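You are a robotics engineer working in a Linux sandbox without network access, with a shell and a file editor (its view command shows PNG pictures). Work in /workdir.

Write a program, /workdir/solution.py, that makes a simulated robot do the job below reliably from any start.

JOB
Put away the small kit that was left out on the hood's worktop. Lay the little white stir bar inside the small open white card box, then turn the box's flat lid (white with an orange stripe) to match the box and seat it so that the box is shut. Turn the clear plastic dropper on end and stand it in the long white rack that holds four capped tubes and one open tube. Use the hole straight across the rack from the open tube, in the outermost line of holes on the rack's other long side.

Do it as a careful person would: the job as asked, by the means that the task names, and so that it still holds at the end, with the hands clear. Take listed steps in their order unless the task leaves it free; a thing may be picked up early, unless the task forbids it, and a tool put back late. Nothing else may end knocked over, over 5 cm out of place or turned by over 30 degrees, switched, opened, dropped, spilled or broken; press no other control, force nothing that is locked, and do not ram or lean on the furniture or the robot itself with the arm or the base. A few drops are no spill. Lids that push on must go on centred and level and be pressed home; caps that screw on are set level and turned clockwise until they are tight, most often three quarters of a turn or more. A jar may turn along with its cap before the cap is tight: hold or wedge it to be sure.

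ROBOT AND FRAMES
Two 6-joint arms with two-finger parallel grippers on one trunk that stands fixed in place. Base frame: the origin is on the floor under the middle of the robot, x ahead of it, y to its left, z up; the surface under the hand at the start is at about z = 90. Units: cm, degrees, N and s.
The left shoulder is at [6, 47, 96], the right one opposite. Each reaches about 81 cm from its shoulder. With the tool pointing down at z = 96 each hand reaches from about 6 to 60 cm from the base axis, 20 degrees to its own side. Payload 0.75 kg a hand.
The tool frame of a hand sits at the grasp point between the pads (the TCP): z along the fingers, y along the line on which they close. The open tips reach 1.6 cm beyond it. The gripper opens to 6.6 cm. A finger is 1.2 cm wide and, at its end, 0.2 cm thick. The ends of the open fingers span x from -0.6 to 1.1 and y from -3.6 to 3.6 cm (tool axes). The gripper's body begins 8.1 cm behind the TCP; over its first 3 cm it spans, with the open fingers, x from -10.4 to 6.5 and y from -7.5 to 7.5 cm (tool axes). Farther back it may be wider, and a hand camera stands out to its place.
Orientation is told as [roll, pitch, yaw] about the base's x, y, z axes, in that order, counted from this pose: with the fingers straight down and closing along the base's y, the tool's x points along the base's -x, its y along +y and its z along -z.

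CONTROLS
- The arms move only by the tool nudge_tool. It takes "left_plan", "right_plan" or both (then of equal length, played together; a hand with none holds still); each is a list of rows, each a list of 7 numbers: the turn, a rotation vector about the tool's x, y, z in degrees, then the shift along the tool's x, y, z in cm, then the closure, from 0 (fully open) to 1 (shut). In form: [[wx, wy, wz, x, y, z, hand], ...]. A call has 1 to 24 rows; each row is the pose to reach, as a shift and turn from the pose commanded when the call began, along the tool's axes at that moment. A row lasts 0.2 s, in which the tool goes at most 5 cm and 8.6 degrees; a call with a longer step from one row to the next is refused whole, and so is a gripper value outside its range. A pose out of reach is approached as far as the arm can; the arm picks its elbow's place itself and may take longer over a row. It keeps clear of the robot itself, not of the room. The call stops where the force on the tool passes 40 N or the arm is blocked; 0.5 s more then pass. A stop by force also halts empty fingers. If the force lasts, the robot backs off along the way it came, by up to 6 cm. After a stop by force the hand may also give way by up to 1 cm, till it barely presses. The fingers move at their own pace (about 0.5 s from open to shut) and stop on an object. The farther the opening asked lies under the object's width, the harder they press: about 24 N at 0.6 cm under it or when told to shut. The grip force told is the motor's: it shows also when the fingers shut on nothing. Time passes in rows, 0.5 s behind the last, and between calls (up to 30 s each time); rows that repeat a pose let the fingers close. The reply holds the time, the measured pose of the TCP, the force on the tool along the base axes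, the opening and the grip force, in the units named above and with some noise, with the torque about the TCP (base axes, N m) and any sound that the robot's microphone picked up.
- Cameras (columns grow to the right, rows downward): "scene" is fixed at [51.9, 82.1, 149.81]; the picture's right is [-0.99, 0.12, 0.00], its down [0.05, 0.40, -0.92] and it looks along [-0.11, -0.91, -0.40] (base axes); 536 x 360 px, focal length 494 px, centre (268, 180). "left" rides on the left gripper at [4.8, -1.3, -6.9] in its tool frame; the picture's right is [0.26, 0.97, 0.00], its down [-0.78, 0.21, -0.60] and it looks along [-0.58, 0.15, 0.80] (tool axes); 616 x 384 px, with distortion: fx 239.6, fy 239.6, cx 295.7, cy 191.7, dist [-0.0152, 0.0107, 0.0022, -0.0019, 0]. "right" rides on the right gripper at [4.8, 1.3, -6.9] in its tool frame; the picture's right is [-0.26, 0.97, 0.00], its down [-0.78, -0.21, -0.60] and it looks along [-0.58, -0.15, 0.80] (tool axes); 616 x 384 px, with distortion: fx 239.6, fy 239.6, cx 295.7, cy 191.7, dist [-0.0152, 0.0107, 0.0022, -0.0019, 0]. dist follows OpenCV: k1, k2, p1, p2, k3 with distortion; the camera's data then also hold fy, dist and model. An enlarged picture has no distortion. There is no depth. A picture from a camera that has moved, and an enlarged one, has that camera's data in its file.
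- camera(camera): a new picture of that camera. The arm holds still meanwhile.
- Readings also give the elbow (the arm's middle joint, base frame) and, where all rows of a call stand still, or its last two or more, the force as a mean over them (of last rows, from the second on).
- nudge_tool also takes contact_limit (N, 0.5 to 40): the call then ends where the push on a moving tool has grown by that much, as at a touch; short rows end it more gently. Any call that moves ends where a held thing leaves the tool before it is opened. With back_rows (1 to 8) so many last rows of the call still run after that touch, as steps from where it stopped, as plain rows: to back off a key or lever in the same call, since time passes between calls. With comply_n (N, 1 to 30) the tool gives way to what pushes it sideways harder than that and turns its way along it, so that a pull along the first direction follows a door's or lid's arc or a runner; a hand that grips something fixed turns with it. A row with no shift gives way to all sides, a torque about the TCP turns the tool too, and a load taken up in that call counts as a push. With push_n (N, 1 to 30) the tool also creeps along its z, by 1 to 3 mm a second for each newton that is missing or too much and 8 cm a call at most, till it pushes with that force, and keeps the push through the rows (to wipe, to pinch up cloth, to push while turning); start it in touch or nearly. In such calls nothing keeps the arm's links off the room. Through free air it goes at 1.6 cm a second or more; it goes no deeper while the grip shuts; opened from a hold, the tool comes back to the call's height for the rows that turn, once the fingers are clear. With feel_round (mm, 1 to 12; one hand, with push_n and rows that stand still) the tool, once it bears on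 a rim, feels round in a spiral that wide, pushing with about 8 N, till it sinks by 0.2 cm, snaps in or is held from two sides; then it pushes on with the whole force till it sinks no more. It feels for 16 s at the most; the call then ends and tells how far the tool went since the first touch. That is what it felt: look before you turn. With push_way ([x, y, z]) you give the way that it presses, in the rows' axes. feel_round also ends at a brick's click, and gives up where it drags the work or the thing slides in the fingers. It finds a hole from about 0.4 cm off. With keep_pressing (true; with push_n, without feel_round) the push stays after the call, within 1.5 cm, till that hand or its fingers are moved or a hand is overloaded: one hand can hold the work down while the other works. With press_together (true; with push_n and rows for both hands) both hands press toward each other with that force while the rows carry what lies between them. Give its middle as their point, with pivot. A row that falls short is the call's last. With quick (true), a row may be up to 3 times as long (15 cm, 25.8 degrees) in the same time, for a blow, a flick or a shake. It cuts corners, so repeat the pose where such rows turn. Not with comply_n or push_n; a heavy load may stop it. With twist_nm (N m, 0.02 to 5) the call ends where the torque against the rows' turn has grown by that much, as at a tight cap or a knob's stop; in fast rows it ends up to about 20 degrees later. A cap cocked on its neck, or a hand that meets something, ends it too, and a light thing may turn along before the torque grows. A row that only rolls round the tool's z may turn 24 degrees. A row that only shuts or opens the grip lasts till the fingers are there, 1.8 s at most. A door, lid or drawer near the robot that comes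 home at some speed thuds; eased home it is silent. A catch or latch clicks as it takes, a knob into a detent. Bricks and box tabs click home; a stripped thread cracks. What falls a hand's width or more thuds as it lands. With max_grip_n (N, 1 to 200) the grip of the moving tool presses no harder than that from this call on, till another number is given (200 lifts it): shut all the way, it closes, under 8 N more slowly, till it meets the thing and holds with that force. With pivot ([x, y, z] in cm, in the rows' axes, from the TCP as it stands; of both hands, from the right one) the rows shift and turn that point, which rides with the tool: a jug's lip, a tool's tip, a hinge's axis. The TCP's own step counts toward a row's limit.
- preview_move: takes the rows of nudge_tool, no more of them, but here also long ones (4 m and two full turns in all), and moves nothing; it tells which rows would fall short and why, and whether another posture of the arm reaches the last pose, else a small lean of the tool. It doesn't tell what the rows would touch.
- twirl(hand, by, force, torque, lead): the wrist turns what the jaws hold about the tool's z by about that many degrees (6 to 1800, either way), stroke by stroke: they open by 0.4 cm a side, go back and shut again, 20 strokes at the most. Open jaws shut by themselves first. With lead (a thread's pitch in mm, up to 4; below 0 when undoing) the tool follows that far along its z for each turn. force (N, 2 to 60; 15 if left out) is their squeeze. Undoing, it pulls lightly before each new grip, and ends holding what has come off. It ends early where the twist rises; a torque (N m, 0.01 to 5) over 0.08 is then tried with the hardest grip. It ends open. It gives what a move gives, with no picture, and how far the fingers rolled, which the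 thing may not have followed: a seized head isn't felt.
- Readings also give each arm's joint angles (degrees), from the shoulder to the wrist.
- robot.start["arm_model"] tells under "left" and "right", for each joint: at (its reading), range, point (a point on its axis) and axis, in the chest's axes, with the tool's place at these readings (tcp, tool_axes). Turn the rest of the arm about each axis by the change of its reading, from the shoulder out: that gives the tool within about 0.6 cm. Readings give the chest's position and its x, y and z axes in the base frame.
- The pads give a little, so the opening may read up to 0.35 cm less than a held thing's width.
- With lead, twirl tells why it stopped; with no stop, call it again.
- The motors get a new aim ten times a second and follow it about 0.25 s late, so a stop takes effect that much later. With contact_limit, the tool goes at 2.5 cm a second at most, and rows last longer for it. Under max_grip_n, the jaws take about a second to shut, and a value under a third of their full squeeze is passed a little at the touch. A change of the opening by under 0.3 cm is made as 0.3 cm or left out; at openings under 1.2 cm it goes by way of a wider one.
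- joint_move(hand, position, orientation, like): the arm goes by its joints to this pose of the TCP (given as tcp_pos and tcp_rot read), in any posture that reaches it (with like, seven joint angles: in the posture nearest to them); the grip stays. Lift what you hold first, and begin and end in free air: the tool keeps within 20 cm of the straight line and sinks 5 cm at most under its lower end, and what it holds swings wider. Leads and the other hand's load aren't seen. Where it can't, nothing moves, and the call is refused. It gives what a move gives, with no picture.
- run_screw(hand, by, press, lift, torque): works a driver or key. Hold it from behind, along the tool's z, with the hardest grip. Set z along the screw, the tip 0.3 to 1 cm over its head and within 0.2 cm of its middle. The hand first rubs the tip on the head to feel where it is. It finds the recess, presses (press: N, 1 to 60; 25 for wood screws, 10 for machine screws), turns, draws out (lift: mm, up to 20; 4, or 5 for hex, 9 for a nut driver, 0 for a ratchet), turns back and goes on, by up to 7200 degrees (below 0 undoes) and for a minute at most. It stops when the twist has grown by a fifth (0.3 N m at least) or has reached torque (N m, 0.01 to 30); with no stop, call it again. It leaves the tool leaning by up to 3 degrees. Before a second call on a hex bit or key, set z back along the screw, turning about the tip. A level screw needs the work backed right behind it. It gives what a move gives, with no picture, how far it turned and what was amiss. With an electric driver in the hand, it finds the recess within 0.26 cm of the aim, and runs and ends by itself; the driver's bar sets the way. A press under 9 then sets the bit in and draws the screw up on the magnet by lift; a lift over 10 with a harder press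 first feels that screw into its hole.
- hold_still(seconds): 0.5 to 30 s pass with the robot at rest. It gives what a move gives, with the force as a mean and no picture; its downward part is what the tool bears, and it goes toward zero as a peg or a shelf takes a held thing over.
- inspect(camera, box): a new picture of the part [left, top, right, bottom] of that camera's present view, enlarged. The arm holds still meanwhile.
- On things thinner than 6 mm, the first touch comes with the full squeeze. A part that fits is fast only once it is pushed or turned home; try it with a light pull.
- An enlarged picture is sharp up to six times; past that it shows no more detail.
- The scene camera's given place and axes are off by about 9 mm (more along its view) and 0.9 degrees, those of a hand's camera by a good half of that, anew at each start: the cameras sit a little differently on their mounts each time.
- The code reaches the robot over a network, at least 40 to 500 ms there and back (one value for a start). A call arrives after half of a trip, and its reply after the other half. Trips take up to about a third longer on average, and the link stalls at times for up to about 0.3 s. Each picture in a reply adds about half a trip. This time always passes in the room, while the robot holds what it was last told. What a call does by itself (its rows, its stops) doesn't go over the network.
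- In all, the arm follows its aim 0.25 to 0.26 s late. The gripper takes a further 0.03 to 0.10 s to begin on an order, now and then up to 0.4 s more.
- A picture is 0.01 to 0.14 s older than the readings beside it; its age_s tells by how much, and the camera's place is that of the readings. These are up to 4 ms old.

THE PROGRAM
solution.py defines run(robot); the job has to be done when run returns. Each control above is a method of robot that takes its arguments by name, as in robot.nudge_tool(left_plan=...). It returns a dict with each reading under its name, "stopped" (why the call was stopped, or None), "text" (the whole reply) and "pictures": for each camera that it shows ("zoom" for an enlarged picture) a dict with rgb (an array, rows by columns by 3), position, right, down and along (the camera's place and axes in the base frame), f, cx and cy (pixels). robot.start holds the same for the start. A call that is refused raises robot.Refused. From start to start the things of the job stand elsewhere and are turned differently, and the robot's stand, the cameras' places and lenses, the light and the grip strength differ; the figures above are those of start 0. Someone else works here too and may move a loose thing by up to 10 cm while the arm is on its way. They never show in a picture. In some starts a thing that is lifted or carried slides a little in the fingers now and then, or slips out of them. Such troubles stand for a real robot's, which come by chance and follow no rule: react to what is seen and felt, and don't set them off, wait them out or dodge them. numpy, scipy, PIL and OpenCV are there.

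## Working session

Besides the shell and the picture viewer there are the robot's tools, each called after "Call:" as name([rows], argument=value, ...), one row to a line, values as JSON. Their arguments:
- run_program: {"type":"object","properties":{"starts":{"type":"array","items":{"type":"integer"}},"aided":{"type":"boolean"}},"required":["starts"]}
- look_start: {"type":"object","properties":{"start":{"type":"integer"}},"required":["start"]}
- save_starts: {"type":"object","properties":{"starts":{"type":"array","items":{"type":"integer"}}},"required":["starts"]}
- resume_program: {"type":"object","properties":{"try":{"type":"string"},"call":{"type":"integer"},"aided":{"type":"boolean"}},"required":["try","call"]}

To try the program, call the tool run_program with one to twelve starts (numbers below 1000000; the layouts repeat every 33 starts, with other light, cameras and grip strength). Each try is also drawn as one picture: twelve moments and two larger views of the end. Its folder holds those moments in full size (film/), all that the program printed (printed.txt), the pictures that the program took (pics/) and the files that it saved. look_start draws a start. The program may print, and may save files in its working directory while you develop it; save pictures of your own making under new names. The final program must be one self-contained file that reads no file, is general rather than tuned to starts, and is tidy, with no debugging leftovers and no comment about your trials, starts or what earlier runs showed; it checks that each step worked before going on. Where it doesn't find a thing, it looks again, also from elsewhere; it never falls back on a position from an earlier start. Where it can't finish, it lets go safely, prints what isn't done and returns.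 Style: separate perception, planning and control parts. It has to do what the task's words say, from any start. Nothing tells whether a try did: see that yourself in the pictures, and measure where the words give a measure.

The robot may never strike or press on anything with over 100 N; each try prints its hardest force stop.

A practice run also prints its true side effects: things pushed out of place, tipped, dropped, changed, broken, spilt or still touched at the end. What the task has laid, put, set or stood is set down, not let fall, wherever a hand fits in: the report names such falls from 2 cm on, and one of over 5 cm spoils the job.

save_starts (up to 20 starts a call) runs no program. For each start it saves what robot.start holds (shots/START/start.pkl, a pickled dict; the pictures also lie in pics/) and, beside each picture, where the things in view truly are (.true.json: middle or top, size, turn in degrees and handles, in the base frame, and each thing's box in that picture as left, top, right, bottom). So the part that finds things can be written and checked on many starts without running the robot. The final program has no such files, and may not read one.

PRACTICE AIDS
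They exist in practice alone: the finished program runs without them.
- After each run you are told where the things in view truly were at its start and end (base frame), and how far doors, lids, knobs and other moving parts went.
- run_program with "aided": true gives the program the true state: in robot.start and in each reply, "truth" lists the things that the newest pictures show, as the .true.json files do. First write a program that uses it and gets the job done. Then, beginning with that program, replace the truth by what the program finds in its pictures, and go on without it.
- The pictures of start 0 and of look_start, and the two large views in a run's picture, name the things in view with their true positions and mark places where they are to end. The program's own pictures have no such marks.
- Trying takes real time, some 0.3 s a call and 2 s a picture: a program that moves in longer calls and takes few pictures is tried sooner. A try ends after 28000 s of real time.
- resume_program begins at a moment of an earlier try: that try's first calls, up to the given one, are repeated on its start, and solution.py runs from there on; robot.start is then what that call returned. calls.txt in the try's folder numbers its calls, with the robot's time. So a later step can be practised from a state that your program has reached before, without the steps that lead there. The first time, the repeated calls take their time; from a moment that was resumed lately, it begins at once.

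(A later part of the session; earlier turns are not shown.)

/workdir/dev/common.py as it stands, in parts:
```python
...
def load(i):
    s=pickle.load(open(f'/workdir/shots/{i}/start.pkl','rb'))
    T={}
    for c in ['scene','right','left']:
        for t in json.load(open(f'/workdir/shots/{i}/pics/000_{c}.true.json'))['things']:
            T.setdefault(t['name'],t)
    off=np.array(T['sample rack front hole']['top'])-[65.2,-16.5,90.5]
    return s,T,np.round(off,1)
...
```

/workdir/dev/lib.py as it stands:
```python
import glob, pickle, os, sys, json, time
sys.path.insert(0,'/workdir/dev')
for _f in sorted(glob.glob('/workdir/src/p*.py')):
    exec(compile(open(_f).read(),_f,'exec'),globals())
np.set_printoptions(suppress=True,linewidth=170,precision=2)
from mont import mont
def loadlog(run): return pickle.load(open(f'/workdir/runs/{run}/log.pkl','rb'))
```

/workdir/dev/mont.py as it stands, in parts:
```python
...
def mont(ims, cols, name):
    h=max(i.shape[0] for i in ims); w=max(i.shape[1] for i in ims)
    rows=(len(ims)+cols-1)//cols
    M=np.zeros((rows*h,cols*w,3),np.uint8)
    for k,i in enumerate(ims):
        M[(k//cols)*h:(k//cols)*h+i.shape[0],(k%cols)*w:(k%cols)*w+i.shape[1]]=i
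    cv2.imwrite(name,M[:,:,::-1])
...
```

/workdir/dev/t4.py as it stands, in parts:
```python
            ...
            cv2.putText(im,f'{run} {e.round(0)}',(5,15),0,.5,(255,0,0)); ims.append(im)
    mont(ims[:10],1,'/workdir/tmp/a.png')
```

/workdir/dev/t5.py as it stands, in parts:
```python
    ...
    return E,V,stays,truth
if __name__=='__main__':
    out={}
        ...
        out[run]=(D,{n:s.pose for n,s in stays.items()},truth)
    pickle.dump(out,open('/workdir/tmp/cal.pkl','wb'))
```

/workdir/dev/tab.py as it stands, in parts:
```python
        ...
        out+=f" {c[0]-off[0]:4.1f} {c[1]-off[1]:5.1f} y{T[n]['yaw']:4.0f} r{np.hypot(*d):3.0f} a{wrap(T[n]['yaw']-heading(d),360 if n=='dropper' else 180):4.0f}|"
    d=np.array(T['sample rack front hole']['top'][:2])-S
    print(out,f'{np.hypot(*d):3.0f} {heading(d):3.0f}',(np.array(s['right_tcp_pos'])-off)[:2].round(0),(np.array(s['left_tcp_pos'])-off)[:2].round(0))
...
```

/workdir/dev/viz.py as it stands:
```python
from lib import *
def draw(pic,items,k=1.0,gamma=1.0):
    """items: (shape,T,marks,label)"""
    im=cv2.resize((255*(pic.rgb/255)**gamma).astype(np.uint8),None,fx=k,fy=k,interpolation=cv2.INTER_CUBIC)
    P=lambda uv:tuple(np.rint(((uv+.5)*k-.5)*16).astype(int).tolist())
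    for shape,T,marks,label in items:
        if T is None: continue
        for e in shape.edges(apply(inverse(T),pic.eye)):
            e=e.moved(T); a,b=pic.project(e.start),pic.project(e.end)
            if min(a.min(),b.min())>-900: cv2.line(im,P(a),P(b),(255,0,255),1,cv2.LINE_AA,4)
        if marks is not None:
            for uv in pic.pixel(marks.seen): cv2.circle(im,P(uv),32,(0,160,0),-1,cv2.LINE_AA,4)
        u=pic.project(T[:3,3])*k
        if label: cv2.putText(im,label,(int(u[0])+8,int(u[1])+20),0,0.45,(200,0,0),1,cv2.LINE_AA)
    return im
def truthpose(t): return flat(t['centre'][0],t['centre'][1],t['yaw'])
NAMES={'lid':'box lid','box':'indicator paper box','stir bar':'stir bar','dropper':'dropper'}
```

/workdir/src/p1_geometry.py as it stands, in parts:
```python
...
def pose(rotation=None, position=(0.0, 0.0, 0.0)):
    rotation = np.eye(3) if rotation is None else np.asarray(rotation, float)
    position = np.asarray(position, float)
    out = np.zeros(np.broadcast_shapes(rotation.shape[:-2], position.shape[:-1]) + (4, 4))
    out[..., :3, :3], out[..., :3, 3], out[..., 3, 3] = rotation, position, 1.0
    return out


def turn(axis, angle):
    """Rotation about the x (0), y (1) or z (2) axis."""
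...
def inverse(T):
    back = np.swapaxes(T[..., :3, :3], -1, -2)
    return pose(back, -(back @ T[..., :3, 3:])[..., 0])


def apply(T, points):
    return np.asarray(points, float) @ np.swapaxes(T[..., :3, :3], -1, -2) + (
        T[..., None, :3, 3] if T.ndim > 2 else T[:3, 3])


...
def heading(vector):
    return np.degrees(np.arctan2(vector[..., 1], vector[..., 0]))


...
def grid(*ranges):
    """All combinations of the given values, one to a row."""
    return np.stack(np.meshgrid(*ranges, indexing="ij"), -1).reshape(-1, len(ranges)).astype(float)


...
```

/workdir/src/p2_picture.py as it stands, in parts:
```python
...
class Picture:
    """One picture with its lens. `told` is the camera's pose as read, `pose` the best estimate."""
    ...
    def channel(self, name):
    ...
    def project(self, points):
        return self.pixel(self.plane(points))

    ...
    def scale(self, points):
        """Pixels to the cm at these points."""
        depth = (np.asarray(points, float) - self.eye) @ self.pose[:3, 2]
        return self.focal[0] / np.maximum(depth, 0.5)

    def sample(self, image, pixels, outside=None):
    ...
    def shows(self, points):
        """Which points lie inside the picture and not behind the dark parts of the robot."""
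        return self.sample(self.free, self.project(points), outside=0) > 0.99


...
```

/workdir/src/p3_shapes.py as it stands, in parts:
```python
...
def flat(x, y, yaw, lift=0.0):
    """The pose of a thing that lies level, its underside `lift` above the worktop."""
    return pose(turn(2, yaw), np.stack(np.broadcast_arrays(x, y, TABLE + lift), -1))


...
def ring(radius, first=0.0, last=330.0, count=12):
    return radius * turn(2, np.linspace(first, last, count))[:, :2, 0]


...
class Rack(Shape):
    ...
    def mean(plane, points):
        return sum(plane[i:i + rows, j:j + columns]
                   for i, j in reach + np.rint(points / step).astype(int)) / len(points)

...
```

```bash
cd /workdir/dev && cat > t6.py <<'E'
from viz import *
C=pickle.load(open('/workdir/tmp/cal.pkl','rb'))
def rackpose(run):
    D,S,truth=C[run]; sh=np.array([6,47. if '32' in run else -47.,0])
    a=np.mean([heading(S[n][:3,3]-sh)-heading(np.array(truth[NAMES[n]]['centre'])-sh) for n in ('lid','box')])
    A=pose(None,sh)@pose(turn(2,a))@pose(None,-sh)
    h=truth['sample rack front hole']['top']
    return A@flat(h[0]+2.9,h[1]+0.8,-92.0),A
def views(run):
    out=[]
    for d,P in C[run][0]:
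        p=Picture(d); p.pose=P; out.append(p)
    return out
def rect(p,W):
    px=p.project(W); return np.dstack([p.sample(p.rgb[...,c].copy(),px,0) for c in range(3)]).astype(np.uint8).copy()
if __name__=='__main__':
    ims=[]
    for run in C:
        T,A=rackpose(run); V=views(run); pts=apply(T,grid(np.linspace(-11,11,8),[-3.8,0,3.8],[5.2]))
        V=[p for p in V if p.shows(pts).mean()>.6]; V.sort(key=lambda p:-p.scale(T[:3,3]+5*UP))
        for p in V[:3 if '006' in run else 1]:
            u,v=np.meshgrid(np.arange(-13,13,1/35),np.arange(5.5,-5.5,-1/35)); W=apply(T,np.dstack([u,v,0*u+5.2]).reshape(-1,3)).reshape(u.shape+(3,))
            im=rect(p,W)
            for x,y in grid((np.arange(13)-6)*1.9,(np.arange(5)-2)*1.9): cv2.circle(im,(int((x+13)*35),int((5.5-y)*35)),2,(255,0,255),-1)
            cv2.putText(im,f'{run} {apply(inverse(T),p.eye).round(0)} s{p.scale(T[:3,3]+5*UP):.0f}',(5,15),0,.5,(255,0,0)); ims.append(im)
    mont(ims[:8],2,'/workdir/tmp/a.png')
E
python t6.py
```

```text
(no output)
```

View /workdir/tmp/a.png

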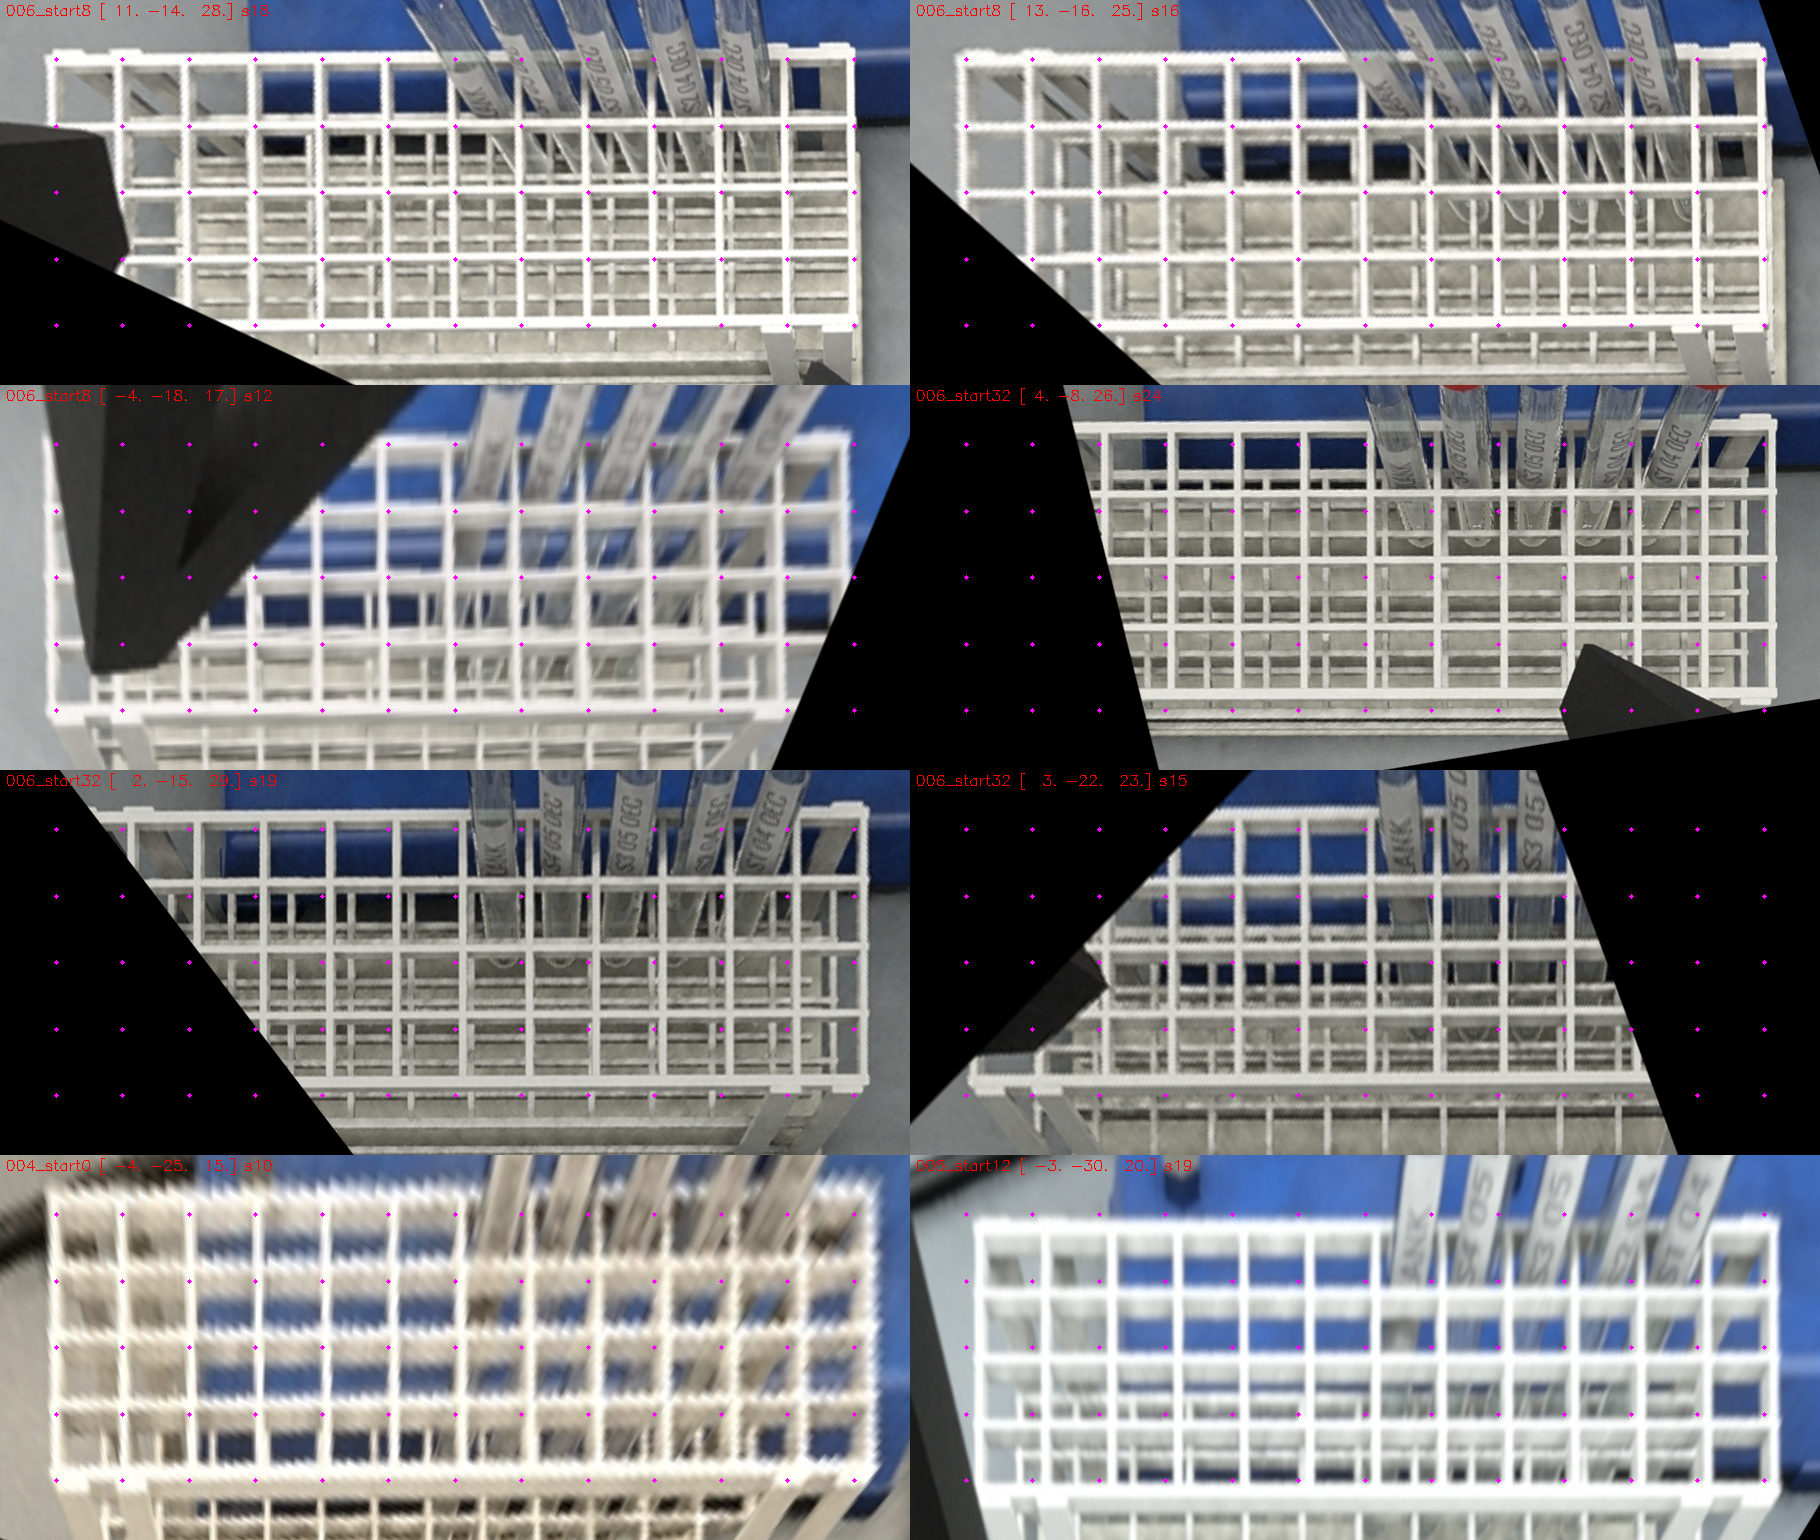

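```bash
cd /workdir/dev && cat > t7.py <<'E'
from t6 import *
from scipy.optimize import minimize
items=[]
for run in C:
    T,A=rackpose(run); h=C[run][2]['sample rack front hole']['top']; H=A@flat(h[0]-65.2+49.8,h[1]+16.5-36.2,0)
    for p in views(run):
        if p.focal[0]<260 and (p.channel('cyan')>35).sum()>6000: items.append((p,H,run))
print(len(items))
def hull(p,H,x):
    cx,cy,r0,z0,r1,z1=x
    R=np.c_[ring(1,0,355,72),np.zeros(72)]
    P=apply(H,np.r_[R*r0+[cx,cy,z0],R*r1+[cx,cy,z1]]); uv=p.project(P); uv=uv[uv[:,0]>NOWHERE]
    m=np.zeros((p.height,p.width),np.uint8)
    if len(uv)>3: cv2.fillConvexPoly(m,cv2.convexHull(np.rint(uv*16).astype(np.int32)),255,cv2.LINE_AA,4)
    return m/255.
def cost(x):
    return sum((hull(p,H,x)*p.free*(1-2*np.clip((p.channel('cyan')-5)/30,0,1))).sum()/p.scale(H[:3,3]+13*UP)**2 for p,H,_ in items)
r=minimize(cost,[0,0,6.3,10.8,5,16.5],method='Powell',options=dict(xtol=.02,ftol=1e-4)); print(r.x,r.fun)
ims=[]
for p,H,run in items[::max(1,len(items)//9)][:9]:
    im=p.rgb.astype(np.uint8).copy(); c,_=cv2.findContours((hull(p,H,r.x)>.5).astype(np.uint8),0,1); cv2.drawContours(im,c,-1,(255,0,255),1); ims.append(im)
mont(ims,3,'/workdir/tmp/a.png')
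ims=[]
for run in C:
    T,A=rackpose(run); V=views(run); pts=apply(T,grid(np.linspace(-3,9,8),[2.85],[5.2,8]))
    V=[p for p in V if p.shows(pts).mean()>.9]; V.sort(key=lambda p:-p.scale(T[:3,3]+5*UP))
    for p in V[:4 if '006' in run else 2]:
        u,v=np.meshgrid(np.arange(-13,13,1/35),np.arange(11.5,4.5,-1/35)); W=apply(T,np.dstack([u,0*u+2.85,v]).reshape(-1,3)).reshape(u.shape+(3,))
        im=rect(p,W)
        for x,y in grid((np.arange(12)-5.5)*1.9,[5.2,8.5,10.5]): cv2.circle(im,(int((x+13)*35),int((11.5-y)*35)),2,(255,0,255),-1)
        cv2.putText(im,f'{run} {apply(inverse(T),p.eye).round(0)} s{p.scale(T[:3,3]+5*UP):.0f}',(5,15),0,.5,(255,0,0)); ims.append(im)
mont(ims[:12],2,'/workdir/tmp/b.png')
E
time python t7.py
```

```text
15
[ 0.42 -0.34  6.33 10.13  4.18 18.82] -827.2038600294654
real	0m12.202s
user	0m11.951s
sys	0m0.700s
```

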